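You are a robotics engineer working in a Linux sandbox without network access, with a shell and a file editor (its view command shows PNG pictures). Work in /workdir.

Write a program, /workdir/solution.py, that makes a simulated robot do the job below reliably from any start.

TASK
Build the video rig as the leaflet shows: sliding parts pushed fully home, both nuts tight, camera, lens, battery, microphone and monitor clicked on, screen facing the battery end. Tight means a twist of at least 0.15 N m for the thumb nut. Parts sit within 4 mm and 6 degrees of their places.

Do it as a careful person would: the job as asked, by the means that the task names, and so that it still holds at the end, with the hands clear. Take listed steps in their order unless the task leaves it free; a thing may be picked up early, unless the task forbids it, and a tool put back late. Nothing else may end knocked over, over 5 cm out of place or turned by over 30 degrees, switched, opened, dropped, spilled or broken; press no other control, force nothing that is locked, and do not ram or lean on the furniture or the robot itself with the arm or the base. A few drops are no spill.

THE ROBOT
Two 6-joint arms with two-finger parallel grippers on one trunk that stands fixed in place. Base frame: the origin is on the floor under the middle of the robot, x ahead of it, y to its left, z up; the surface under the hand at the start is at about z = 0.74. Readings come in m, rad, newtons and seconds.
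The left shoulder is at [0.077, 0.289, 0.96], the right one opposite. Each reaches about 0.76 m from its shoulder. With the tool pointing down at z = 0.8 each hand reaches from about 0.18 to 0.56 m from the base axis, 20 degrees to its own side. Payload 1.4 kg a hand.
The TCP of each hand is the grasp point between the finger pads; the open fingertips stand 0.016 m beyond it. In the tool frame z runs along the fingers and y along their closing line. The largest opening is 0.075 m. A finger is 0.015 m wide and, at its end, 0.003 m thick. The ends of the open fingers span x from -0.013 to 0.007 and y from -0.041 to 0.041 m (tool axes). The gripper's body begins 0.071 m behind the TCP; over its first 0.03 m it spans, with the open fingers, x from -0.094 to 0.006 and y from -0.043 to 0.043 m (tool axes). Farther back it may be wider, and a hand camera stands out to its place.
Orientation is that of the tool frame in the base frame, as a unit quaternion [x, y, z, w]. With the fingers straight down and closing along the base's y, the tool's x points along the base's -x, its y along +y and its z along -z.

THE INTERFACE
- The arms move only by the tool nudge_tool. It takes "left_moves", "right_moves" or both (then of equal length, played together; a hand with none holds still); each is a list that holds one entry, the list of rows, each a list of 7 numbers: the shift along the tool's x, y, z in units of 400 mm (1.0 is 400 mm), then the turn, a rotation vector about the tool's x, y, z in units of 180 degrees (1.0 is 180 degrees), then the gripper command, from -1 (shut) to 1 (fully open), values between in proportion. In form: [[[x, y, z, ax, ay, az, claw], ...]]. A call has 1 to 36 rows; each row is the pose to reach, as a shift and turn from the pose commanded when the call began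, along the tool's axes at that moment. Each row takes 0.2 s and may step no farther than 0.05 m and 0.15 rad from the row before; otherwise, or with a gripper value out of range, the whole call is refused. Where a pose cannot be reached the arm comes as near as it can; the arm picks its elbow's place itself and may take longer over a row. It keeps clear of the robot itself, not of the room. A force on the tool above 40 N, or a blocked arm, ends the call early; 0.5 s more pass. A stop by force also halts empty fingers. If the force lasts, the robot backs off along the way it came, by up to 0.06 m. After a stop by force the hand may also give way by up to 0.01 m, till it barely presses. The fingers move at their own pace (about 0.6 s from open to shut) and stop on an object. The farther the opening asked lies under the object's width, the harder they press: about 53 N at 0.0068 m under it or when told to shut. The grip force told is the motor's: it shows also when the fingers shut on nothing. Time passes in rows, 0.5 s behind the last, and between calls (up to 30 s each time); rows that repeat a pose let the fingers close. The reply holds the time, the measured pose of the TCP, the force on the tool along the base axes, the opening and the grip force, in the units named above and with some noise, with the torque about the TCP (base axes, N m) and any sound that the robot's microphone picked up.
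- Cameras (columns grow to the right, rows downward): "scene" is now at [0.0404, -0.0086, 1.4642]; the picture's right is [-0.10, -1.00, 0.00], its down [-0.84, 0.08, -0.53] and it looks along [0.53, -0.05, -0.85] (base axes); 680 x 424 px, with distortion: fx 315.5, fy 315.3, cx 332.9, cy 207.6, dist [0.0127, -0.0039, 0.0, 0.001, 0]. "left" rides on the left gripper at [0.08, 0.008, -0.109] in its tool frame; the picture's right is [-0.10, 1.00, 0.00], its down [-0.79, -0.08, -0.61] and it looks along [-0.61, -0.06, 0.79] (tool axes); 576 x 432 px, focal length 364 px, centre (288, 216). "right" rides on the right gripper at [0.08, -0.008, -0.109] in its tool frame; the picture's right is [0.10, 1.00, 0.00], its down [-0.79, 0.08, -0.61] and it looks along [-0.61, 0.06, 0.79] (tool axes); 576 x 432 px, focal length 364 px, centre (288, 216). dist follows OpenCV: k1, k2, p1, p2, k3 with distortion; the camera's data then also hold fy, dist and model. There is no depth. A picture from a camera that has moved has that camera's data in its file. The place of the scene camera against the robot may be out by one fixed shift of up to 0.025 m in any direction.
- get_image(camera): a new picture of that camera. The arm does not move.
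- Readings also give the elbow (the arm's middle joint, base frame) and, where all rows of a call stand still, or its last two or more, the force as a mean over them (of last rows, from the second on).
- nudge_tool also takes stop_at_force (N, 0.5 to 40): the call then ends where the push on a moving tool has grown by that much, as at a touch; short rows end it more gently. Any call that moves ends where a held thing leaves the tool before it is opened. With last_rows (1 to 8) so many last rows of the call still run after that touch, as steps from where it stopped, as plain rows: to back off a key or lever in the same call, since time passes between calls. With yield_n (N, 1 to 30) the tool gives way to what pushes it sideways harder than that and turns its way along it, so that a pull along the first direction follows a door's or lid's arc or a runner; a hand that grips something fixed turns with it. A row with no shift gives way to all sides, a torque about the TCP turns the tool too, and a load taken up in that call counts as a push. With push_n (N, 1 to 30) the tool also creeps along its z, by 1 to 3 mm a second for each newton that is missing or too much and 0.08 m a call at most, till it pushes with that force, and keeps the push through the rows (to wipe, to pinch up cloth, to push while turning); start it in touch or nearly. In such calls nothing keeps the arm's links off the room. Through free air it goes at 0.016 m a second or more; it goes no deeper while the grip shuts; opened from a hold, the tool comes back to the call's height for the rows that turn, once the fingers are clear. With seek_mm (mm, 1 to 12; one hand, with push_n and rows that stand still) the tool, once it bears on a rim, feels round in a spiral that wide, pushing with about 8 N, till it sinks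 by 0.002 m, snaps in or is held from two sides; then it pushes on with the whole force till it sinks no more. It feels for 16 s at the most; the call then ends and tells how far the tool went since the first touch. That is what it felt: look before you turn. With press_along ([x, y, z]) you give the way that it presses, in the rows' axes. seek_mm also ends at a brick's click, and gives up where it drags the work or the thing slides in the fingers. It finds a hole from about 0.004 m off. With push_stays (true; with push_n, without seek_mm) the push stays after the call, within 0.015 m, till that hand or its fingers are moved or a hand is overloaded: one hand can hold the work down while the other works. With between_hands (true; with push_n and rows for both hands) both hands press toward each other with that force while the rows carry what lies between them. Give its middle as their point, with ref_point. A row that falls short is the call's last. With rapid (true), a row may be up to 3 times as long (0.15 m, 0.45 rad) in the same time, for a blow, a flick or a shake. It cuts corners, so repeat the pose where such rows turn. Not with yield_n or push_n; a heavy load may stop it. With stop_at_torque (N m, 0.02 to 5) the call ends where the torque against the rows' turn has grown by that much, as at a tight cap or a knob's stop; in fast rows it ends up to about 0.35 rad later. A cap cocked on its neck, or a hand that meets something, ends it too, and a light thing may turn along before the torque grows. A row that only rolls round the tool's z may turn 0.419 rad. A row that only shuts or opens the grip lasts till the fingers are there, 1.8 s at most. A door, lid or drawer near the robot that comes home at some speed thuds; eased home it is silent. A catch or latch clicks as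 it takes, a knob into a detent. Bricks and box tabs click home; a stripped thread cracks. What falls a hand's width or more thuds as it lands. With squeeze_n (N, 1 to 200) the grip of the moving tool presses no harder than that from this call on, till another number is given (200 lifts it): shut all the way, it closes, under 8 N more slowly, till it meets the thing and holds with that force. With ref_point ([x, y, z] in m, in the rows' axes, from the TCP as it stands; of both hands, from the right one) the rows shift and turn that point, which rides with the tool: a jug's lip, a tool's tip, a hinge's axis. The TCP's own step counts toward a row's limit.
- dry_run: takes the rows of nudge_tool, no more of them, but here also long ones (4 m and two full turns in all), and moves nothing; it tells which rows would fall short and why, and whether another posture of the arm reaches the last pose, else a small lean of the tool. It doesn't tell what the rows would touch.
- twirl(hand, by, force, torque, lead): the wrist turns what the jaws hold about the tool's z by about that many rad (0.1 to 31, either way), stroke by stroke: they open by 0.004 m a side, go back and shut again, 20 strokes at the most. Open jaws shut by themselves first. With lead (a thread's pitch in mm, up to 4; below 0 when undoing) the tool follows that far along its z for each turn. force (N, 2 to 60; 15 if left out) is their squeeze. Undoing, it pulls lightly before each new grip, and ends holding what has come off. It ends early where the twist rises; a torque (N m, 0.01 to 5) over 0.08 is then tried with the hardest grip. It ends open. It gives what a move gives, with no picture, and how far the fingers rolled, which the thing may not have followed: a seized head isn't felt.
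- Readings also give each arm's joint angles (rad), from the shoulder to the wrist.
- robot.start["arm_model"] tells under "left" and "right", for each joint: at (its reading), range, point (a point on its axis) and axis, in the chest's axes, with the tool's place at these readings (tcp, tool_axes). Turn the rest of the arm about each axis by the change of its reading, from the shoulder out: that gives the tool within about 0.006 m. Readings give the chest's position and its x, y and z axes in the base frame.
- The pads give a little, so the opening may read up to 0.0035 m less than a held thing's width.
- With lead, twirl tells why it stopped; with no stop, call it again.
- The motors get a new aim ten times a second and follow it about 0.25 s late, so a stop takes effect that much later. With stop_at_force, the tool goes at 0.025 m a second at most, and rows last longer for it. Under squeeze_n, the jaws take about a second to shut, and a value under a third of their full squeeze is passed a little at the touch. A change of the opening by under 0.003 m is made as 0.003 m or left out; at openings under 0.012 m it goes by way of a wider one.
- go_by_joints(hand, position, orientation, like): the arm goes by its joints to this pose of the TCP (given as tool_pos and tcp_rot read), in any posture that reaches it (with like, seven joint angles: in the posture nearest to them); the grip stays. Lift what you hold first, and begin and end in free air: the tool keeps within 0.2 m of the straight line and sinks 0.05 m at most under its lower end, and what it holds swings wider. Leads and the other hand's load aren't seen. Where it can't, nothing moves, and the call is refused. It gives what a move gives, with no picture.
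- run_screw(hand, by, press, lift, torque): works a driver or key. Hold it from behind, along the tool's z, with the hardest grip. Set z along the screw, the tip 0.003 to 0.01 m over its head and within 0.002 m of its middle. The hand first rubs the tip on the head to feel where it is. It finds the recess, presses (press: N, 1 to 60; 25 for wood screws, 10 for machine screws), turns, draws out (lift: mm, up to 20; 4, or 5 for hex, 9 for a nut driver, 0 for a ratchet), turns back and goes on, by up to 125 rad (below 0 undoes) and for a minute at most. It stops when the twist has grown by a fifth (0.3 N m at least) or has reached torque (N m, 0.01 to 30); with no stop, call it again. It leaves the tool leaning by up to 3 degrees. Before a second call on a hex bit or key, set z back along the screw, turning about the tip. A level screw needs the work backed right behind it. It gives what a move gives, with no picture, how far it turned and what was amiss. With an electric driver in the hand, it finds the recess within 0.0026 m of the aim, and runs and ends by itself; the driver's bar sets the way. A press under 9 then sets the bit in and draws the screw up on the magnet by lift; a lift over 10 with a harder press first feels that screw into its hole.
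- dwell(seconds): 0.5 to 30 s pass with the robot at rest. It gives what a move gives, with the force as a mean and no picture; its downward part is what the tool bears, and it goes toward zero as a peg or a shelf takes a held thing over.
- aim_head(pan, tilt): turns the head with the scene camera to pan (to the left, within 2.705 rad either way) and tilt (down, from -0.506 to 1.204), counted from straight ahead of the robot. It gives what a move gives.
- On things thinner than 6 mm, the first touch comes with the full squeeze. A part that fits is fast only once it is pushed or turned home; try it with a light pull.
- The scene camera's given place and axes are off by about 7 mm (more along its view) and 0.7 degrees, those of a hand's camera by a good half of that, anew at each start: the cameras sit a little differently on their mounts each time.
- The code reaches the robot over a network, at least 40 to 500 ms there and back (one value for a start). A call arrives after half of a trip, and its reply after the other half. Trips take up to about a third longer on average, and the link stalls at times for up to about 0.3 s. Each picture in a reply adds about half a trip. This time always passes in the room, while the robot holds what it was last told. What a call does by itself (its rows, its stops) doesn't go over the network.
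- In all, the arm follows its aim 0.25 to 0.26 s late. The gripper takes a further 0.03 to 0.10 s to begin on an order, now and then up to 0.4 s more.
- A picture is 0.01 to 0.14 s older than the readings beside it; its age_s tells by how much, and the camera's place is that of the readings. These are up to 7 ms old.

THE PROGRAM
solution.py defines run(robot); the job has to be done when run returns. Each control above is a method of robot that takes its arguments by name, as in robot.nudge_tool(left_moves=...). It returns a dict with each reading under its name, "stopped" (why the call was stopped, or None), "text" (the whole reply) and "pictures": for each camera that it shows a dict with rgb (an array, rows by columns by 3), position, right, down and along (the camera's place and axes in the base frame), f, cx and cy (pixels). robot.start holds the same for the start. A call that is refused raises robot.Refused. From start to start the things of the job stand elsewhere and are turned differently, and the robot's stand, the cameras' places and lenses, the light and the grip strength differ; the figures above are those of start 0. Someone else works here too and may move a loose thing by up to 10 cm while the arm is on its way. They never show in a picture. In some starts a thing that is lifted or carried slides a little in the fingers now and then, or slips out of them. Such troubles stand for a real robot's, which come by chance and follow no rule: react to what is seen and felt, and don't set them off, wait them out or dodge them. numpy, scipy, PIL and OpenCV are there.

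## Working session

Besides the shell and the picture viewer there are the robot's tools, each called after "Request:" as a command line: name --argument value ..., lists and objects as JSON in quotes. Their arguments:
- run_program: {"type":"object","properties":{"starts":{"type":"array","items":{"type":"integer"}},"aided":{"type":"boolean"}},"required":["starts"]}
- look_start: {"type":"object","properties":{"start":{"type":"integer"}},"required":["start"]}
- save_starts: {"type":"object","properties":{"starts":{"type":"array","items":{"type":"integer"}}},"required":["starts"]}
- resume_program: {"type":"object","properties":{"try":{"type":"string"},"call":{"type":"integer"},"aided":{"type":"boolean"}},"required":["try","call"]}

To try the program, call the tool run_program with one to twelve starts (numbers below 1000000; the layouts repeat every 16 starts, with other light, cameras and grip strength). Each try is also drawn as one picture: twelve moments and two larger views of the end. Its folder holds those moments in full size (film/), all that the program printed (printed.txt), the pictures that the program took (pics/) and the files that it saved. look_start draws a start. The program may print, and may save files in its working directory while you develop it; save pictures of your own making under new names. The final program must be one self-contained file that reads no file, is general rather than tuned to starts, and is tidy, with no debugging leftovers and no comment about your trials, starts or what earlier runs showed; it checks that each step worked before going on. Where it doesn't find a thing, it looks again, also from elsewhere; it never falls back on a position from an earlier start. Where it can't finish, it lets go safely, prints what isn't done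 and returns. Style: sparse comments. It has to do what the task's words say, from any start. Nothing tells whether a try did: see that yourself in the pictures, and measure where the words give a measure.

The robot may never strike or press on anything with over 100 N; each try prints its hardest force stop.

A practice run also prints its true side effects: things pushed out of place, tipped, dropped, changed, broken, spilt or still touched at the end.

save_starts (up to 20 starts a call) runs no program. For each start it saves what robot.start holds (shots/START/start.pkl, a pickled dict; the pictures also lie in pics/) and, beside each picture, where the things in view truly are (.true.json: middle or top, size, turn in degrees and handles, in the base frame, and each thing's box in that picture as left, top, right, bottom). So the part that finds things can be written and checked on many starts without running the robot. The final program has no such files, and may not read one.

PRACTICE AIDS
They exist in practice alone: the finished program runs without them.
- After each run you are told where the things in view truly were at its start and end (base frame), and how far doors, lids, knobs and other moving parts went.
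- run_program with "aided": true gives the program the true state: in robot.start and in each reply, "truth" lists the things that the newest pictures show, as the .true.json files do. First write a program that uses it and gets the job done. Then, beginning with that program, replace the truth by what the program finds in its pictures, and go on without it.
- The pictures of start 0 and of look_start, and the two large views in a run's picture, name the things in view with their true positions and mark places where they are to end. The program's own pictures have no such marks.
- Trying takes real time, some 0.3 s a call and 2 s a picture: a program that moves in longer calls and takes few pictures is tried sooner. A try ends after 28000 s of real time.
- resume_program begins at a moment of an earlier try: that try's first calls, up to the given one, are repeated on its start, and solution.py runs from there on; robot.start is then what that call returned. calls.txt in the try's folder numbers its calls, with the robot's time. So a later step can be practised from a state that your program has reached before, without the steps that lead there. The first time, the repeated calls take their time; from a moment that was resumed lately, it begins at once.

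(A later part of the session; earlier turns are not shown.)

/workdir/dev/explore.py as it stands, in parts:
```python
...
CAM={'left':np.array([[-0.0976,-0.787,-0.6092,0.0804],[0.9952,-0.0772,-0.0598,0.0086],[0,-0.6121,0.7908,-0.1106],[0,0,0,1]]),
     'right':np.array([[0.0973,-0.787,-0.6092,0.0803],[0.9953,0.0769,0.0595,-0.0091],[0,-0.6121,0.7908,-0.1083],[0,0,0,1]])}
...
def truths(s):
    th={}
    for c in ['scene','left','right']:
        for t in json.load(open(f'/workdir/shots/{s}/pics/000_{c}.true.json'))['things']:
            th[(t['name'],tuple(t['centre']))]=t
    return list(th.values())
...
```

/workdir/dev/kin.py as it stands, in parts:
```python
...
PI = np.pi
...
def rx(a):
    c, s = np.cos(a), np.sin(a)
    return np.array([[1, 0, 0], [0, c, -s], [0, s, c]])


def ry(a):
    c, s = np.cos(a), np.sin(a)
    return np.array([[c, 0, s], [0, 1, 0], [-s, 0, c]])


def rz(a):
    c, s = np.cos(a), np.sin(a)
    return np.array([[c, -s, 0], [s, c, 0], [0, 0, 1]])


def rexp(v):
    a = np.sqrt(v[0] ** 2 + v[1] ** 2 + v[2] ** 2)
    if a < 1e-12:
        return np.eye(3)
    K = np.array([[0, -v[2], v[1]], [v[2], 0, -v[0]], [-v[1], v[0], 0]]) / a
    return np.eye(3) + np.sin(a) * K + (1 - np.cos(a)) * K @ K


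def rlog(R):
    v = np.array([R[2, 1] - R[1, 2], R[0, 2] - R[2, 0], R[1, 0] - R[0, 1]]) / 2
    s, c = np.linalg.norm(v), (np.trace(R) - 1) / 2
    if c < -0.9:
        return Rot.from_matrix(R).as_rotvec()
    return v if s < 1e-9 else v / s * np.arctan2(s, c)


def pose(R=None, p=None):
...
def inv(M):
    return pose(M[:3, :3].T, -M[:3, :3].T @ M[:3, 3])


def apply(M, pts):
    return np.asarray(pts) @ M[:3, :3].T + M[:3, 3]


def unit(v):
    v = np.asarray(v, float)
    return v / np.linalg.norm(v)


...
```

```bash
cd /workdir
cat > dev/shapes.py <<'E'
import numpy as np
from kin import *

COLOURS = {
    'table': (150, 185, 150), 'black': (48, 48, 50), 'dark': (70, 70, 72), 'grey': (95, 95, 97), 'hole': (12, 12, 12),
    'steel': (160, 160, 160), 'white': (220, 220, 215), 'brass': (190, 150, 40), 'red': (215, 50, 35),
    'dark red': (80, 12, 8), 'orange': (240, 125, 45), 'yellow': (240, 210, 45), 'blue': (55, 110, 200),
    'screen': (120, 165, 200), 'glass': (35, 60, 75), 'wood': (215, 170, 105), 'tint': (55, 70, 65),
    'open': (150, 185, 150)}
PAINT = list(COLOURS)
RGB = np.array([COLOURS[c] for c in PAINT], float)


def box(x, y, z, colour, round=0.0):
    return dict(span=np.array([x, y, z], float).T / 1000, axis=-1, colour=colour, round=round / 1000, flat=0)


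def cyl(axis, along, centre, dia, colour, round=0.0):
    spans = [(c - dia / 2, c + dia / 2) for c in centre]
    spans.insert(axis, along)
    return dict(box(*spans, colour, round), axis=axis)


def decal(axis, at, facing, centre, size, colour):
    along = sorted((at, at + 0.1 * facing))
    if np.isscalar(size):
        return dict(cyl(axis, along, centre, size, colour), flat=facing * (axis + 1))
    spans = [(c - s / 2, c + s / 2) for c, s in zip(centre, size)]
    spans.insert(axis, along)
    return dict(box(*spans, colour), flat=facing * (axis + 1))


def pm(a):
    return -a, a


def rod_holes(x, facing, z, colour='hole'):
    return [decal(0, x, facing, (y, z), 18, colour) for y in (-30, 30)]
E
cat > dev/models.py <<'E'
from shapes import *

SHAPES = {
    'base': [box(pm(82.5), pm(65), (0, 12), 'dark', 3), box((-75, 65), pm(45), (12, 48), 'black'),
             cyl(2, (48, 56), (-55, 0), 6, 'steel'), cyl(2, (48, 56), (-5, 0), 6, 'steel'),
             box((40, 50), pm(14), (48, 58), 'brass', 1.5), *rod_holes(-75, -1, 30)],
    'rod': [cyl(0, pm(100), (0, 0), 15, 'steel', 1)],
    'focus': [box(pm(11), pm(42), pm(12), 'red'), box(pm(10), (-54, -42), (-4, 40), 'red'),
              cyl(1, (-57, -54), (0, 21), 46, 'white'), cyl(1, (-73, -57), (0, 21), 36, 'black', 1.5),
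              cyl(0, pm(4), (-36, 45), 24, 'black'),
              *rod_holes(-11, -1, 0, 'dark red'), *rod_holes(11, 1, 0, 'dark red')],
    'matte': [box(pm(11), pm(42), pm(12), 'black'), box((-26, 0), pm(52), (13, 97), 'dark'),
              box((0, 13), pm(47), (13, 97), 'dark'), decal(2, 97, 1, (5, 0), (9, 82), 'hole'),
              decal(0, 13, 1, (0, 56), 38, 'open'), decal(0, -26, -1, (0, 55), (99, 79), 'hole'),
              *rod_holes(-11, -1, 0), *rod_holes(11, 1, 0)],
    'filter': [box(pm(3), pm(40), (0, 80), 'blue'), box(pm(3.5), pm(16), (80, 101), 'blue', 1.5),
               decal(0, 3, 1, (0, 40), (64, 64), 'tint'), decal(0, -3, -1, (0, 40), (64, 64), 'tint')],
    'plate': [box((-46, 86), pm(22), (0, 8), 'white'), box((-86, -46), pm(22), (0, 8), 'yellow'),
              box((-76, -56), pm(3.5), (8, 18), 'yellow', 1), box((64, 76), pm(6), (8, 18), 'black', 1),
              decal(2, 8, 1, (-25, 0), 7, 'hole'), decal(2, 8, 1, (25, 0), 7, 'hole')],
    'camera': [box(pm(45), pm(29), (0, 8), 'black'), box(pm(45), pm(29), (8, 70), 'grey', 3),
               cyl(2, (70, 88), (-25, 0), 6, 'steel'), cyl(2, (70, 88), (25, 0), 6, 'steel'),
               decal(0, -45, -1, (0, 39), 50, 'steel'), decal(0, -45.1, -1, (0, 39), 22, 'black'),
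               decal(2, 0, -1, (-25, 0), 7, 'hole'), decal(2, 0, -1, (25, 0), 7, 'hole')],
    'lens': [cyl(0, (-73, -67), (0, 0), 48, 'black'), cyl(0, (-67, -64), (0, 0), 48, 'white'),
             cyl(0, (-64, 0), (0, 0), 47, 'black', 3), cyl(0, (0, 10), (0, 0), 20, 'steel', 1),
             decal(0, -73, -1, (0, 0), 41, 'glass')],
    'battery': [box(pm(16), pm(28), (0, 60), 'orange', 2.5), decal(1, 28, 1, (0, 42), (22, 23), 'black'),
                decal(1, -28, -1, (0, 42), (22, 23), 'black'), decal(2, 0, -1, (0, 0), (11, 29), 'dark red')],
    'nut': [cyl(2, (4, 16), (0, 0), 22, 'red'), cyl(2, (0, 4), (0, 0), 14, 'dark red'),
            decal(2, 16, 1, (0, 0), 6.2, 'hole')],
    'mic': [box(pm(15), pm(15), (0, 12), 'dark', 1.5), box(pm(7), pm(7), (12, 29), 'dark'),
            cyl(0, (-3, 40), (0, 37), 18, 'steel'), cyl(0, (-63, -3), (0, 37), 26, 'yellow', 3),
            decal(2, 0, -1, (0, 0), (21, 8), 'hole')],
    'monitor': [box(pm(15), pm(15), (0, 12), 'dark', 1.5), box(pm(8), pm(42), (12, 68), 'dark', 1.5),
                decal(0, 8, 1, (0, 40), (77, 49), 'screen'), decal(2, 0, -1, (0, 0), (13, 13), 'hole')],
    'rod rest': [box(pm(60), pm(45), (0, 12), 'wood')],
    'lens rest': [box(pm(30), pm(30), (0, 4), 'wood'), box(pm(30), (17, 23), (4, 13), 'wood'),
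                  box(pm(30), (-23, -17), (4, 13), 'wood')],
    'filter rest': [box(pm(25), pm(35), (0, 4), 'wood'), box((4, 14), pm(35), (4, 30), 'wood'),
                    box((-14, -4), pm(35), (4, 30), 'wood')],
}
E
cat > dev/vision.py <<'E'
import numpy as np
import cv2
from kin import *
from shapes import *
from models import *

TABLE = 0.74


class Model:
    """Axis-aligned boxes and cylinders, with points sampled along their edges."""

    def __init__(self, solids, spacing=0.0015):
        self.solids = solids
        self.lo, self.hi = (np.array([s['span'][k] for s in solids]) for k in (0, 1))
        self.axis = np.array([s['axis'] for s in solids])
        self.paint = np.array([PAINT.index(s['colour']) for s in solids])
        self.round = np.array([s['round'] for s in solids])
        self.flat = np.array([s['flat'] for s in solids])
        self.centre = (self.lo.min(0) + self.hi.max(0)) / 2
        self.size = self.hi.max(0) - self.lo.min(0)
        self.radius = np.linalg.norm(self.size) / 2
        edges = [e + (k,) for k, s in enumerate(solids) for e in self._edges(s, spacing)]
        self.p, self.t, self.n1, self.n2 = (
            np.vstack([np.broadcast_to(e[i], e[0].shape) for e in edges]) for i in range(4))
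        self.solid = np.concatenate([np.full(len(e[0]), e[4]) for e in edges])
        self.group = np.concatenate([np.full(len(e[0]), g) for g, e in enumerate(edges)])
        self.spacing = spacing

    @staticmethod
    def _edges(s, spacing):
        c, h, E = s['span'].mean(0), np.diff(s['span'], axis=0)[0] / 2, np.eye(3)
        face = np.sign(s['flat']) * E[abs(s['flat']) - 1]
        out = []
        if s['axis'] < 0:
            for a in range(3):
                n = max(int(2 * (h[a] - s['round']) / spacing) - 1, 1)
                along = ((np.arange(n) + 1) / (n + 1) * 2 - 1)[:, None] * (h[a] - s['round']) * E[a]
                for n1 in (E[a - 1], -E[a - 1]):
                    for n2 in (E[a - 2], -E[a - 2]):
                        if not s['flat']:
                            out.append((c + h * (n1 + n2) + along, E[a], n1, n2))
                        elif (n1 + n2) @ face > 0.5:
                            out.append((c + h * (n1 + n2) + along, E[a], face, face))
        else:
            a = s['axis']
            n = max(int(2 * PI * h[a - 1] / spacing / 4), 3)
            for end in [face] if s['flat'] else [E[a], -E[a]]:
                for quarter in range(4):
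                    phi = (quarter + (np.arange(n) + 0.5) / n)[:, None] * PI / 2
                    out_n = np.cos(phi) * E[a - 2] + np.sin(phi) * E[a - 1]
                    out.append((c + h * (end + out_n), np.cross(E[a], out_n), end, end if s['flat'] else out_n))
        return out

    def outline(self, eye):
        """Edge points that face the eye: sharp places, rounded places, tangents, solids, groups, softness."""
        v = eye - self.p
        f1, f2 = np.sum(v * self.n1, 1), np.sum(v * self.n2, 1)
        n = np.where(((f1 > 0) & (f2 > 0))[:, None], self.n1 + self.n2,
                     np.abs(f2)[:, None] * self.n1 + np.abs(f1)[:, None] * self.n2)
        n /= np.linalg.norm(n, axis=1, keepdims=True) + 1e-12
        r = self.round[self.solid]
        keep = (f1 > 0) | (f2 > 0)
        parts = [[a[keep] for a in (self.p, self.p + r[:, None] * (n - self.n1 - self.n2), self.t, self.solid,
                                    self.group, r * ((f1 > 0) & (f2 > 0)))]]
        for k in np.flatnonzero((self.axis >= 0) & (self.flat == 0)):
            a, c, h = self.axis[k], (self.lo[k] + self.hi[k]) / 2, (self.hi[k] - self.lo[k]) / 2
            e = np.eye(3)[a]
            d = (eye - c) * (1 - e)
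            cos = h[a - 1] / max(np.linalg.norm(d), 1e-9)
            if cos < 0.95:
                m = max(int(2 * (h[a] - self.round[k]) / self.spacing) - 1, 1)
                along = ((np.arange(m) + 1) / (m + 1) * 2 - 1)[:, None] * (h[a] - self.round[k]) * e
                for sign in (1, -1):
                    p = c + along + h[a - 1] * (cos * unit(d) + sign * np.sqrt(1 - cos ** 2) * np.cross(e, unit(d)))
                    parts.append([p, p, np.tile(e, (m, 1)), np.full(m, k),
                                  np.full(m, self.group[-1] + 2 * k + 1 + (sign > 0)), np.zeros(m)])
        return [np.concatenate(a) for a in zip(*parts)]

    def cast(self, o, D):
        """First hit of rays from o: distance, solid and surface normal."""
        Dn = np.where(np.abs(D) < 1e-9, 1e-9, D)
        t1, t2 = (self.lo - o)[None] / Dn[:, None], (self.hi - o)[None] / Dn[:, None]
        near, far = np.minimum(t1, t2), np.maximum(t1, t2)
        for k in np.flatnonzero(self.axis >= 0):
            i, j = self.axis[k] - 1, self.axis[k] - 2
            c = o - (self.lo[k] + self.hi[k]) / 2
            a, b = Dn[:, i] ** 2 + Dn[:, j] ** 2, Dn[:, i] * c[i] + Dn[:, j] * c[j]
            disc = b * b - a * (c[i] ** 2 + c[j] ** 2 - (self.hi[k, i] - self.lo[k, i]) ** 2 / 4)
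            root = np.sqrt(np.maximum(disc, 0))
            near[:, k, i] = near[:, k, j] = np.where(disc > 0, (-b - root) / a, np.inf)
            far[:, k, i] = far[:, k, j] = (root - b) / a
        enter = np.maximum(np.maximum(near[..., 0], near[..., 1]), near[..., 2])
        leave = np.minimum(np.minimum(far[..., 0], far[..., 1]), far[..., 2])
        enter[(enter > leave) | (enter < 0)] = np.inf
        k, rows = enter.argmin(1), np.arange(len(D))
        t, face = enter[rows, k], near[rows, k].argmax(1)
        face = np.where(self.flat[k] != 0, np.abs(self.flat[k]) - 1, face)
        normal = -np.eye(3)[face] * np.sign(Dn)
        curved = (self.axis[k] >= 0) & (face != self.axis[k]) & np.isfinite(t)
        kc = k[curved]
        radial = (o + D[curved] * t[curved, None] - (self.lo[kc] + self.hi[kc]) / 2) * (1 - np.eye(3)[self.axis[kc]])
        normal[curved] = radial / np.linalg.norm(radial, axis=1, keepdims=True)
        return t, k, normal


MODELS = {name: Model(solids) for name, solids in SHAPES.items()}


class View:
    """One picture of a hand camera. Poses are those of models in the camera's frame."""

    def __init__(self, picture, blocked=None):
        self.rgb = np.ascontiguousarray(picture['rgb']).astype(np.float32)
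        self.f, self.c = picture['f'], np.array([picture['cx'] - 0.5, picture['cy'] - 0.5])
        self.h, self.w = self.rgb.shape[:2]
        self.blocked = np.full((self.h, self.w), np.inf, np.float32) if blocked is None else blocked
        self.up = np.array([picture[k][2] for k in ('right', 'down', 'along')])
        self.soft = cv2.GaussianBlur(self.rgb, (0, 0), 0.7)
        px = cv2.resize(self.soft, None, fx=0.25, fy=0.25, interpolation=cv2.INTER_AREA).reshape(-1, 3)
        rg, bg = px[:, 0] / (px[:, 1] + 1), px[:, 2] / (px[:, 1] + 1)
        green = px[(rg > 0.55) & (rg < 0.93) & (bg > 0.55) & (bg < 0.97) & (px[:, 1] > 70)]
        self.gain = np.median(green, 0) / RGB[0] if len(green) > 150 else np.ones(3)

    def project(self, p):
        return p[..., :2] / p[..., 2:] * self.f + self.c

    def rays(self, uv):
        return np.column_stack([(uv - self.c) / self.f, np.ones(len(uv))])

    def sample(self, image, uv):
        uv = uv.astype(np.float32)
        if uv.ndim == 2:
            return self.sample(image, uv[:, None])[:, 0]
        return cv2.remap(image, uv[..., 0], uv[..., 1], cv2.INTER_LINEAR, borderMode=cv2.BORDER_REPLICATE)

    def inside(self, uv, margin=2):
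        return np.all((uv > margin) & (uv < np.array([self.w, self.h]) - 1 - margin), axis=-1)

    def block_depth(self, uv):
        ij = np.clip(np.rint(uv).astype(int), 0, [self.w - 1, self.h - 1])
        return self.blocked[ij[..., 1], ij[..., 0]]

    def cast(self, uv, bodies):
        """Depth, body, solid, normal and expected colour at these pixels."""
        D = self.rays(uv)
        depth, body, solid = np.full(len(D), np.inf), np.full(len(D), -1), np.full(len(D), -1)
        normal, paint = np.tile(self.up, (len(D), 1)), np.zeros(len(D), int)
        norm2 = np.sum(D * D, 1)
        for b, (model, M) in enumerate(bodies):
            c = apply(M, model.centre)
            near = np.flatnonzero(c @ c - np.maximum(D @ c, 0) ** 2 / norm2 < model.radius ** 2)
            if len(near):
                t, k, n = model.cast(-M[:3, :3].T @ M[:3, 3], D[near] @ M[:3, :3])
                hit = t < depth[near]
                i = near[hit]
                depth[i], body[i], solid[i], paint[i] = t[hit], b, k[hit], model.paint[k[hit]]
                normal[i] = n[hit] @ M[:3, :3].T
        colour = RGB[paint] * self.gain * np.clip(0.62 + 0.38 * normal @ self.up, 0.45, 1)[:, None]
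        return depth, body, solid, normal, paint, colour


class Edges:
    """The visible edge points of one model, with the picture's edges found along their normals."""

    def __init__(self, view, model, M, others=(), reach=8, most=700):
        sharp, p, t, solid, group, soft = model.outline(-M[:3, :3].T @ M[:3, 3])
        P = apply(M, p)
        i = np.flatnonzero(P[:, 2] > 0.03)
        i = i[view.inside(view.project(P[i]), 3)]
        i = i[view.block_depth(view.project(P[i])) > P[i, 2] + 0.004]
        if len(i) > 2 * most:
            i = i[np.linspace(0, len(i) - 1, 2 * most).astype(int)]
        uv = view.project(P[i])
        T = view.project(P[i] + 1e-3 * t[i] @ M[:3, :3].T) - uv
        length = np.linalg.norm(T, axis=1) + 1e-9
        T /= length[:, None]
        N = T[:, ::-1] * [1, -1]
        S = apply(M, sharp[i])
        at, n = view.project(S), len(i)
        depth, body, sol, normal, paint, colour = (
            a.reshape((2, n) + a.shape[1:])
            for a in view.cast(np.vstack([at - 0.6 * N, at + 0.6 * N]), [(model, M), *others]))
        own = (body == 0) & (sol == solid[i]) & (np.abs(depth - S[:, 2]) < 0.006)
        same = (paint[0] == paint[1]) & (np.sum(normal[0] * normal[1], 1) > 0.9) & \
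               (np.abs(np.minimum(depth[0], 9) - np.minimum(depth[1], 9)) < 0.003)
        ok = own.any(0) & (depth.min(0) > S[:, 2] - 0.006) & ~same & (length * P[i, 2] / view.f > 2.5e-4)
        foreign = (body > 0) & (depth < S[:, 2] - 0.0005)
        ok = np.flatnonzero(ok & ~foreign.any(0))
        if len(ok) > most:
            ok = ok[np.linspace(0, len(ok) - 1, most).astype(int)]
        i, uv, T, N, colour, paint = i[ok], uv[ok], T[ok], N[ok], colour[:, ok], paint[:, ok]
        self.n, self.p, self.uv, self.N, self.solid, self.group = len(i), p[i], uv, N, solid[i], group[i]
        self.view, self.reach, self.outer = view, reach, (body[:, ok] != 0).any(0)
        if self.n < 8:
            return
        self.px_per_m = view.f / P[i, 2]
        self.blur = soft[i] * self.px_per_m
        d = np.arange(-reach - 2, reach + 2.01, 0.5)
        line = uv[:, None] + d[None, :, None] * N[:, None]
        strip = sum(view.sample(view.soft, line + s * T[:, None]) for s in (-1.5, 0, 1.5)) / 3
        grad = strip[:, 4:] - strip[:, :-4]
        level = (strip[:, 4:] + strip[:, :-4]).mean(2) / 2
        change = colour[1] - colour[0]
        size = np.linalg.norm(change, axis=1)
        vague = np.isin(paint, [PAINT.index(c) for c in ('steel', 'open')]).any(0)
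        sure = (size > 0.55 * np.linalg.norm(colour, axis=2).min(0) + 12) & ~vague
        total = np.linalg.norm(grad, axis=2)
        along = np.einsum('ndc,nc->nd', grad, change / (size[:, None] + 1e-9))
        g = np.where(sure[:, None], np.maximum(along, -0.15 * along), total)
        g[~view.inside(line[:, 2:-2], 1) | (view.block_depth(line[:, 2:-2]) < P[i, 2:] + 0.004)] = 0
        half = np.where(sure[:, None], np.maximum(0.13 * size[:, None], 4), 0) + 2.5 + 0.05 * level
        mid = g[:, 1:-1]
        peak = (mid > g[:, :-2]) & (mid >= g[:, 2:]) & (g[:, :-2] > 0) & (g[:, 2:] > 0)
        bend = np.minimum(g[:, :-2] - 2 * mid + g[:, 2:], -1e-6)
        place = d[3:-3] + 0.25 * np.clip((g[:, :-2] - g[:, 2:]) / bend, -1, 1)
        worth = np.where(peak, mid ** 2 / (mid ** 2 + half[:, 1:-1] ** 2), 0)
        best = np.argsort(-(worth * (1 + 0.001 * mid)), axis=1)[:, :4 + reach // 3]
        self.place, self.worth = np.take_along_axis(place, best, 1), np.take_along_axis(worth, best, 1)

    def offsets(self, M):
        """Shift of each point along its normal at pose M, and its derivative by a twist in the model's frame."""
        P = apply(M, self.p)
        v = self.view
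        g = np.column_stack([self.N, -np.sum(self.N * P[:, :2], 1) / P[:, 2]]) * (v.f / P[:, 2:]) @ M[:3, :3]
        return np.sum((v.project(P) - self.uv) * self.N, 1), np.hstack([g, np.cross(self.p, g)])

    def match(self, M, sigma):
        """Residuals, weights and derivatives for the likeliest picture edge at each point."""
        d, J = self.offsets(M)
        r = self.place - d[:, None]
        w = self.worth * np.exp(-0.5 * r ** 2 / (sigma ** 2 + (0.4 * self.blur[:, None]) ** 2))
        k, rows = w.argmax(1), np.arange(self.n)
        r, w = r[rows, k], w[rows, k]
        count = np.bincount(self.group, w)[self.group]
        bias = 0.15 ** 2 + (0.00012 * self.px_per_m) ** 2 + (0.35 * self.blur) ** 2
        return r, w / (0.3 + count * bias), J, w

    def table(self, sigma):
        grid = np.arange(-self.reach, self.reach + 0.01, 0.5)
        return (self.worth[:, None] * np.exp(-0.5 * (grid[None, :, None] - self.place[:, None]) ** 2 / sigma ** 2)).max(2)


def moved(M, twist):
    return M @ pose(rexp(twist[3:]), twist[:3])


def twist_between(A, B):
    D = inv(A) @ B
    return np.r_[D[:3, 3], rlog(D[:3, :3])]


def adjoint(M):
    """Takes twists from M's own frame to the frame it is given in."""
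    R, A = M[:3, :3], np.zeros((6, 6))
    A[:3, :3] = A[3:, 3:] = R
    A[:3, 3:] = np.cross(M[:3, 3], R.T).T
    return A


def spread(shift, turn):
    return np.diag(np.r_[np.ones(3) * shift, np.ones(3) * turn] ** 2)


RNG = np.random.default_rng(0)


def search(view, model, M, cov, others):
    """Annealed random search over poses near M for the best edge match."""
    probe = Edges(view, model, M, others, 2, 100)
    if probe.n < 8:
        return M
    J = probe.offsets(M)[1]
    reach = int(np.clip(2.5 * np.sqrt(np.einsum('ni,ij,nj->n', J, cov, J).mean()) + 3, 5, 36))
    e = Edges(view, model, M, others, reach, 260)
    if e.n < 8:
        return M
    J = e.offsets(M)[1]
    L = np.linalg.cholesky(cov + 1e-14 * np.eye(6))
    A = (J @ L).astype(np.float32)
    val, vec = np.linalg.eigh(A.T @ A / e.n)
    A, L, gain = A @ vec, L @ vec, np.sqrt(np.maximum(val, 1e-6))
    z = RNG.normal(size=(1500, 6)) * np.minimum(1, gain / 3)
    z[0] = 0
    base = np.arange(e.n) * (4 * reach + 1)
    for sigma in (max(reach / 7, 2), 2.5, 1.8, 1.3, 1.0):
        table = e.table(sigma)
        table -= 0.5 * table.mean(1, keepdims=True)
        table[:, [0, -1]] = 0
        table = table.ravel()
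        for _ in range(2):
            idx = np.clip((z.astype(np.float32) @ A.T * 2 + 2 * reach + 0.5).astype(np.int32), 0, 4 * reach)
            score = table[idx + base].mean(1) - 0.004 * np.sum(z * z, 1)
            top = z[np.argsort(-score)[:40]]
            z = np.vstack([top, top[RNG.integers(0, 40, 500) // RNG.integers(1, 4, 500)]
                           + RNG.normal(size=(500, 6)) * np.minimum(0.5, 0.5 * sigma / gain)])
    return moved(M, L @ z[0])


class Fit:
    """The pose of a model in a view, from a guess M with covariance cov (twists in the model's frame)."""

    def __init__(self, view, model, M, cov, others=(), wide=True):
        guess, prior = M, np.linalg.inv(cov + 1e-14 * np.eye(6))
        self.info, self.score, self.n = np.zeros((6, 6)), 0.0, 0
        if wide:
            M = search(view, model, M, cov, others)
        for sigmas in ((2.5, 2, 1.5, 1.2), (1.2, 1, 0.8, 0.8)):
            e = Edges(view, model, M, others, 5)
            if e.n < 8:
                break
            for sigma in sigmas:
                r, w, J, good = e.match(M, sigma)
                self.info = J.T @ (w[:, None] * J)
                M = moved(M, np.linalg.solve(self.info + prior, J.T @ (w * r) - prior @ twist_between(guess, M)))
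            self.score, self.n, self.edges = good.mean(), e.n, e
            self.pull = J.T @ (w * e.match(M, 0.8)[0])
        self.M, self.cov = M, np.linalg.inv(self.info + prior)
E
cat > dev/data.py <<'E'
import sys; sys.path.insert(0,'/workdir/dev')
import pickle
from vision import *
from explore import truths,CAM
NAMES={'rig base':'base','support rod':'rod','focus unit':'focus','matte box':'matte','filter frame':'filter','top plate':'plate','box camera':'camera','camera lens':'lens','rig battery':'battery','thumb nut':'nut','camera microphone':'mic','camera monitor':'monitor','rod rest':'rod rest','lens rest':'lens rest','filter rest':'filter rest'}
def campose(p): return pose(Rot.from_matrix(np.array([p['right'],p['down'],p['along']]).T).as_matrix(),p['position'])
def true_pose(t):
    n=NAMES[t['name']]; y=np.radians(t['yaw']); k=np.radians(t['tilt']); R=rz(y)
    if t['tilt']>45:
        if n in('camera','mic'): R=R@rx(k)
        if n=='rod': R=rz(y-PI/2)
        if n=='lens': R=rz(y+PI/2)
        if n=='battery': R=R@ry(k)
        if n=='monitor': R=R@ry(k)@rz(PI)
    return n,pose(R,np.array(t['centre'])-R@MODELS[n].centre)
def crude_block(side):
    m=np.zeros((432,576),np.uint8)
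    for poly in ([(0,0),(576,0),(576,75),(400,255),(378,255),(372,20),(285,20),(285,70),(178,80),(198,225),(198,272),(180,272),(0,105)],):
        cv2.fillPoly(m,[np.array(poly)],1)
    m=m[::-1,::-1] if side=='left' else m[::-1]
    m=cv2.dilate(m,np.ones((25,25),np.uint8))
    return np.where(m>0,0.01,np.inf).astype(np.float32)
def draw(view,bodies,sc=2,crop=None,gamma=0.55,others=True):
    im=cv2.resize((255*(view.rgb[...,::-1]/255)**gamma).astype(np.uint8),None,fx=sc,fy=sc,interpolation=cv2.INTER_CUBIC)
    pts=[]
    for k,(m,M) in enumerate(bodies):
        e=Edges(view,m,M,[b for j,b in enumerate(bodies) if j!=k] if others else [],5)
        if e.n<8: continue
        w=e.match(M,0.8)[3]
        for uv,ww in zip(e.uv,w):
            x,y=np.rint((uv+0.5)*sc-0.5).astype(int); im[y:y+2,x:x+2]=(0,255,0) if ww>0.4 else (255,0,255)
        if crop==k: pts=e.uv
    if crop is not None and len(pts):
        lo,hi=pts.min(0),pts.max(0); c=(lo+hi)/2*sc; h=(hi-lo).max()*sc*0.55+8
        im=cv2.getRectSubPix(im,(int(2*h),int(2*h)),tuple(map(float,c)))
    return im[::-1,::-1].copy()
def sheet(ims,out,cols=4,size=400):
    ims=[cv2.resize(i,(size,int(size*ims[0].shape[0]/ims[0].shape[1])),interpolation=cv2.INTER_AREA) for i in ims]
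    while len(ims)%cols: ims.append(ims[0]*0)
    cv2.imwrite(out,np.vstack([np.hstack(ims[i:i+cols]) for i in range(0,len(ims),cols)]))
def views(name,starts=(1,12)):
    for s in starts:
        log=pickle.load(open(f'/workdir/runs/006_start{s}/log.pkl','rb'))
        th=[true_pose(t) for t in truths(s) if t['name'] in NAMES]
        for i,l in enumerate(log):
            if name is None or NAMES[l['name']]==name:
                yield s,i,l,View(l['pic'],crude_block(l['side'])),inv(campose(l['pic'])),th
E
cat > tmp/a.py <<'E'
import sys; sys.path.insert(0,'dev')
from data import *
ims=[]
for s,i in [(1,34),(1,50),(1,66),(1,73),(1,77),(1,58),(12,12),(12,76),(12,84)]:
    for s_,i_,l,v,C,th in views(None,(s,)):
        if i_==i: ims.append(draw(v,[(MODELS[n],C@M) for n,M in th],1))
sheet(ims,'tmp/m.png',3,576)
E
python3 tmp/a.py
```

```text
(no output)
```

View /workdir/tmp/m.png

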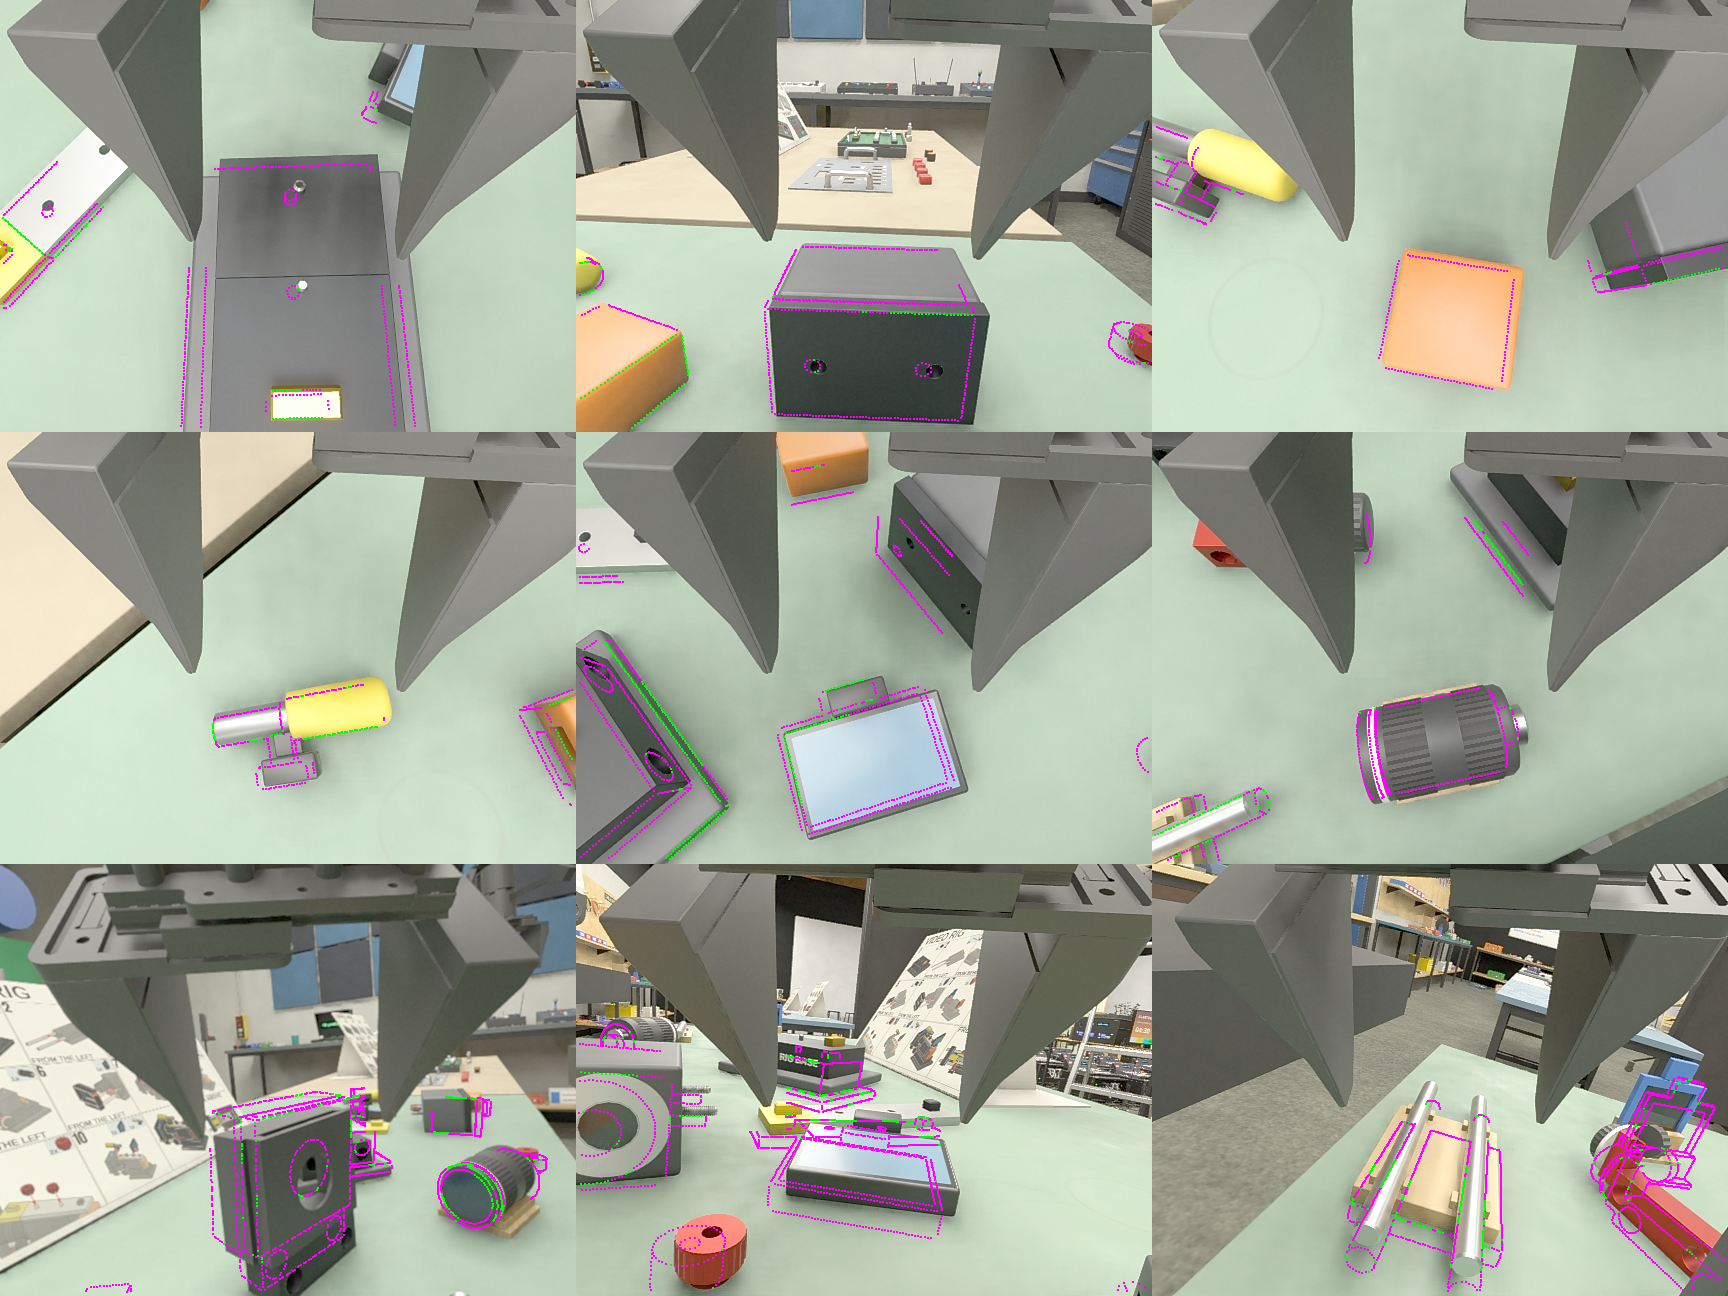

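```bash
cd /workdir; cat > tmp/a.py <<'E'
import sys; sys.path.insert(0,'dev')
from data import *
log,_=pickle.load(open('runs/010_start5/log.pkl','rb'))
print([ (l['side'],l['width']) for l in log])
ims=[]
for i in (0,2):
    im=cv2.resize((255*(log[i]['pic']['rgb'][::-1,::-1,::-1]/255)**0.5).astype(np.uint8)[:290],None,fx=3,fy=3,interpolation=cv2.INTER_CUBIC)
    ims.append(im)
cv2.imwrite('tmp/m.png',np.vstack(ims))
E
python3 tmp/a.py
```

```text
[('left', 0.0749), ('left', 0.0402), ('left', 0.0), ('left', 0.0749), ('right', 0.0749), ('right', 0.0402), ('right', 0.0), ('right', 0.0749), ('right', 0.0749), ('right', 0.0749), ('right', 0.0749)]
```

View /workdir/tmp/m.png

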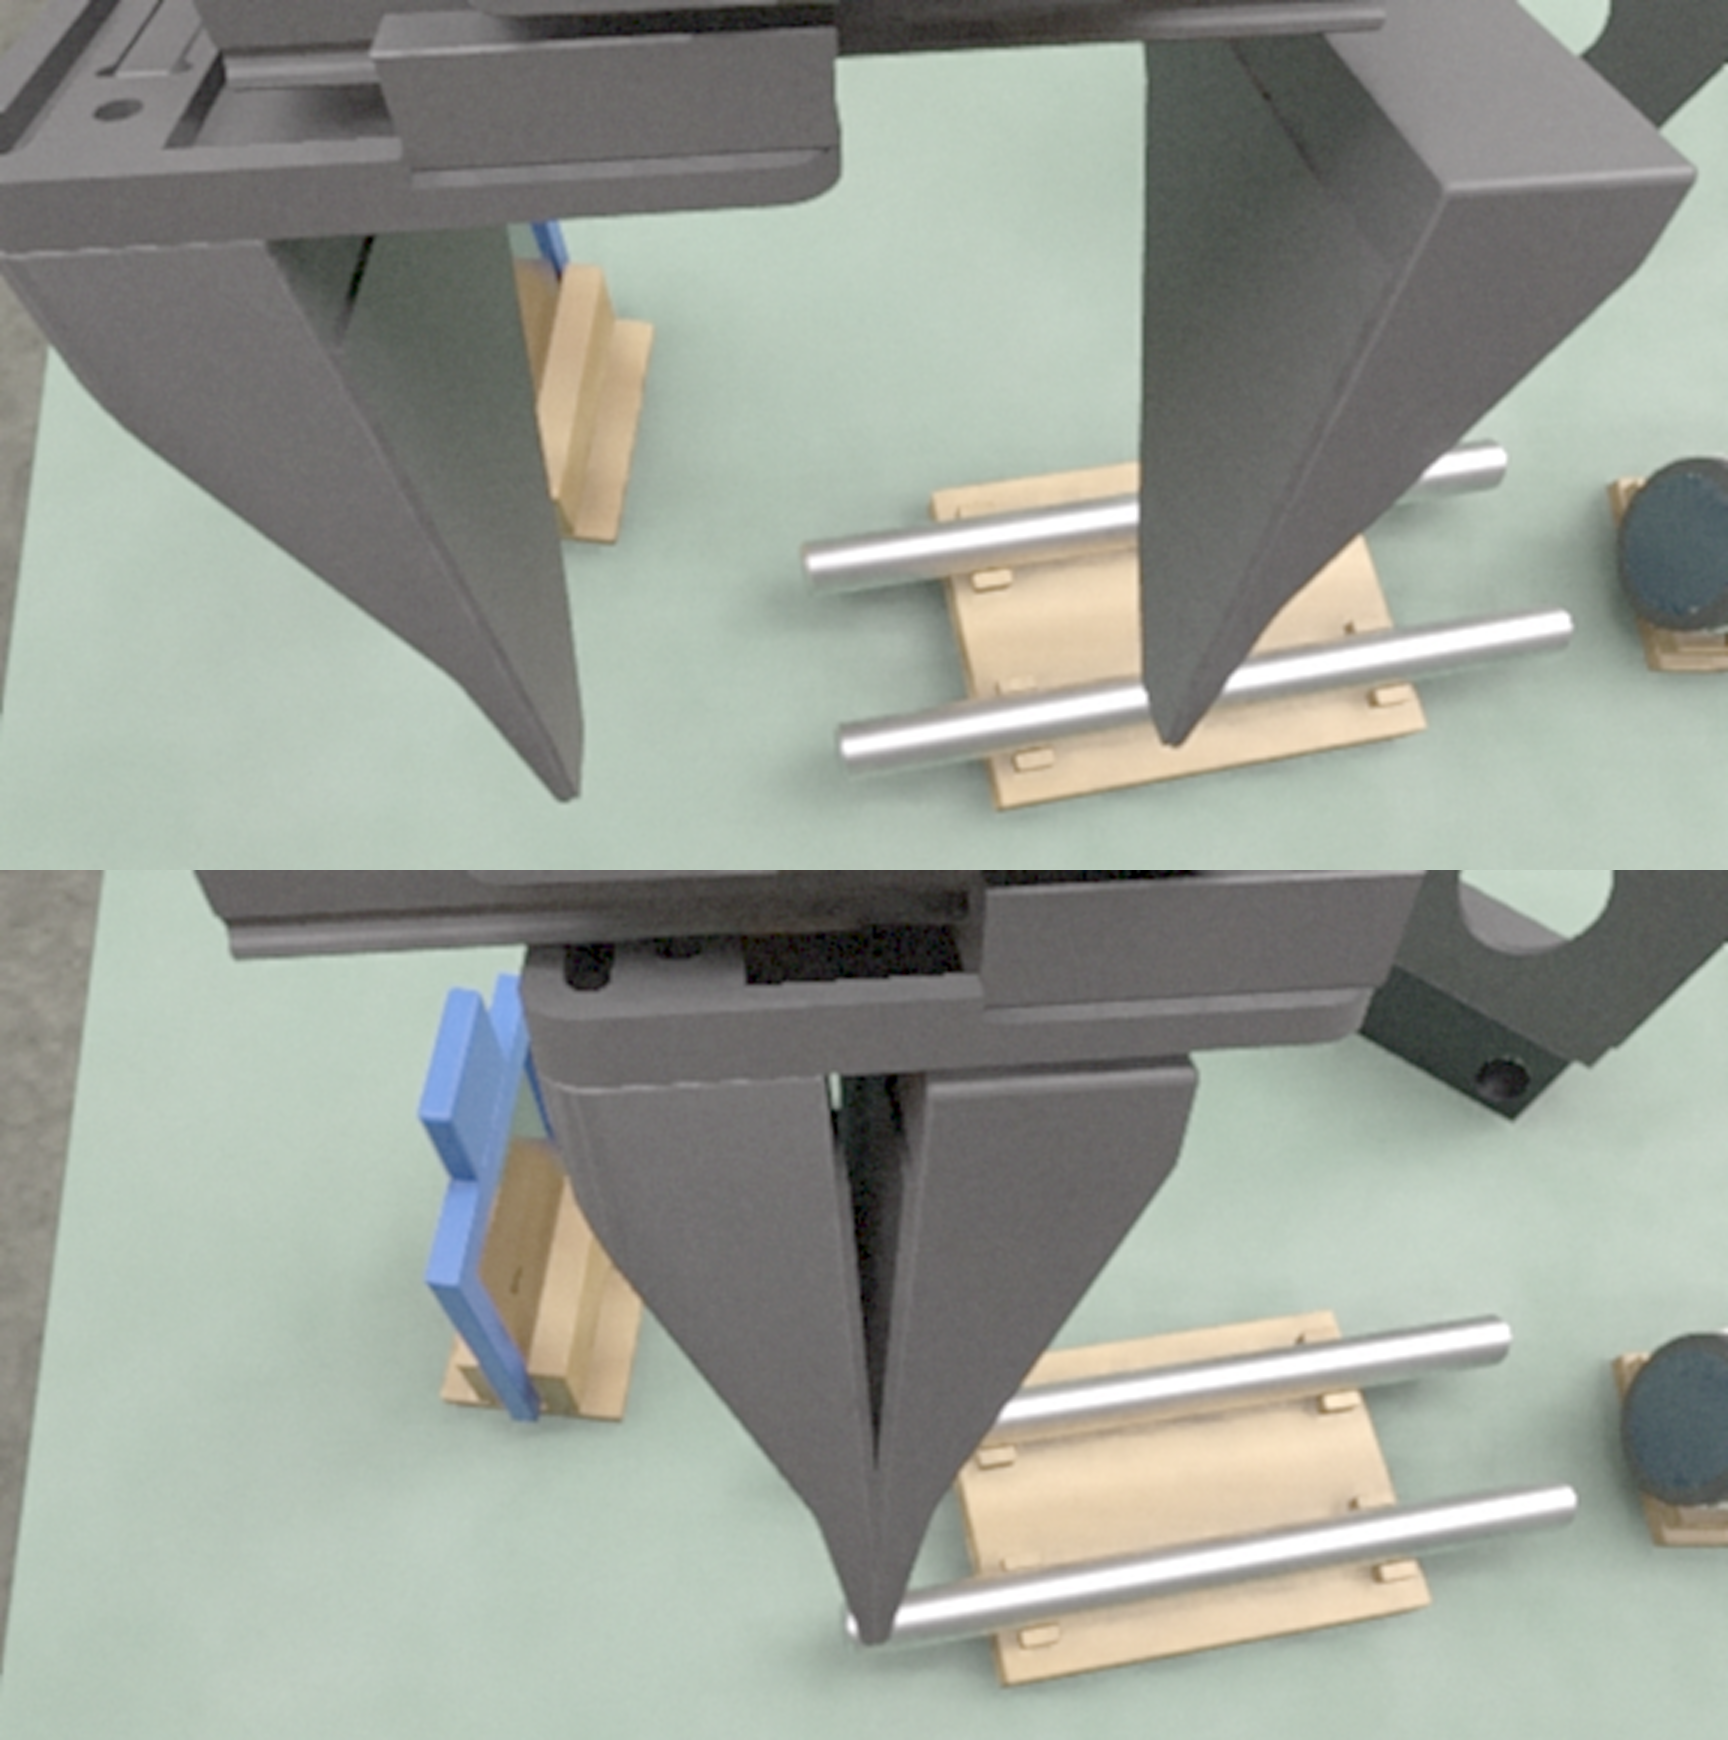

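```bash
cd /workdir; cat > tmp/a.py <<'E'
import sys; sys.path.insert(0,'dev')
from data import *
np.set_printoptions(precision=1,suppress=True)
C=CAM['left']
def ray(x,y): return C[:3,:3]@unit([(576-x/3-288)/364.1,(432-y/3-216)/364.1,1])
def tri(a,b,s):
    o1=C[:3,3]-s*0.03745*Y; o2=C[:3,3]
    A=np.array([ray(*a),-ray(*b)]).T; t=np.linalg.lstsq(A,o2-o1,rcond=None)[0]
    p1=o1+t[0]*ray(*a);p2=o2+t[1]*ray(*b); return (p1+p2)*500,np.linalg.norm(p1-p2)*1000
for n,a,b,s in [('Atip',(560,799),(864,771),1),('Akink',(462,683),(818,645),1),('Aknee',(112,415),(610,385),1),('Abo',(3,257),(548,215),1),('Abi',(268,240),(826,203),1),
 ('Btip',(1182,742),(888,769),-1),('Bkink',(1281,608),(937,638),-1),('Bknee',(1636,268),(1174,293),-1),('Bbo',(1695,175),(1197,200),-1),('Bbi',(1447,190),(928,215),-1),
 ('car',(838,185),(1365,150),1),('car2',(836,28),(1425,2),1),('car3',(800,202),(1335,168),1),('car4',(412,172),(985,137),1)]:
    print(n,*tri(a,b,s))
def onplane(x,y,yy):
    r=ray(x,y); return (C[:3,3]+r*(yy-C[1,3])/r[1])*1000
for dy in (0,0.001,0.002,0.003):
  print(dy,[onplane(*p,0.0375+dy) for p in [(578,797),(583,735),(560,530),(508,222)]],[onplane(*p,-0.0375+dy) for p in [(1165,744),(1143,680),(1139,480),(1146,42)]])
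E
python3 tmp/a.py
```

```text
Atip [9.7 1.6 6.5] 0.2869882708942389
Akink [  9.1   6.5 -18.3] 1.0975252655412526
Aknee [ 10.4  21.6 -55.8] 0.07278746202629682
Abo [  6.9  23.9 -67.7] 0.8452846400621992
Abi [ 10.4   4.3 -69.7] 0.45964896912332387
Btip [ 9.6 -1.3  6. ] 0.27667130022564057
Bkink [  9.8  -6.1 -20. ] 0.36564606335691824
Bknee [  9.9 -22.4 -60.6] 0.1725310758390569
Bbo [ 10.1 -22.2 -68.5] 0.1263124499928103
Bbi [ 11.   -2.7 -68.9] 0.1993552885717383
car [  9.2 -34.  -70.8] 0.4930837156633869
car2 [  9.5 -34.1 -80.9] 0.023900819079497464
car3 [ 10.8 -31.3 -70.6] 0.3693238315686432
car4 [ 10.3  -6.4 -73.8] 0.3788506045836281
0 [array([ 8.3, 37.5,  9. ]), array([-1.2, 37.5,  9.3]), array([-19.4,  37.5, -10.3]), array([-36.4,  37.5, -42.6])] [array([  8.1, -37.5,   8.4]), array([ -2.6, -37.5,   9. ]), array([-20.6, -37.5, -10.9]), array([-50.5, -37.5, -52.7])]
0.001 [array([ 5.8, 38.5, 13.1]), array([-4. , 38.5, 13.4]), array([-22.9,  38.5,  -6.9]), array([-40.5,  38.5, -40.2])] [array([  9.7, -36.5,   5.8]), array([ -0.8, -36.5,   6.4]), array([-18.4, -36.5, -13.1]), array([-47.6, -36.5, -54. ])]
0.002 [array([ 3.3, 39.5, 17.2]), array([-6.9, 39.5, 17.6]), array([-26.3,  39.5,  -3.4]), array([-44.5,  39.5, -37.9])] [array([ 11.3, -35.5,   3.2]), array([  1. , -35.5,   3.8]), array([-16.2, -35.5, -15.3]), array([-44.8, -35.5, -55.3])]
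0.003 [array([ 0.8, 40.5, 21.4]), array([-9.7, 40.5, 21.7]), array([-29.8,  40.5,   0.1]), array([-48.6,  40.5, -35.5])] [array([ 12.8, -34.5,   0.6]), array([  2.8, -34.5,   1.2]), array([-14. , -34.5, -17.4]), array([-41.9, -34.5, -56.5])]
```

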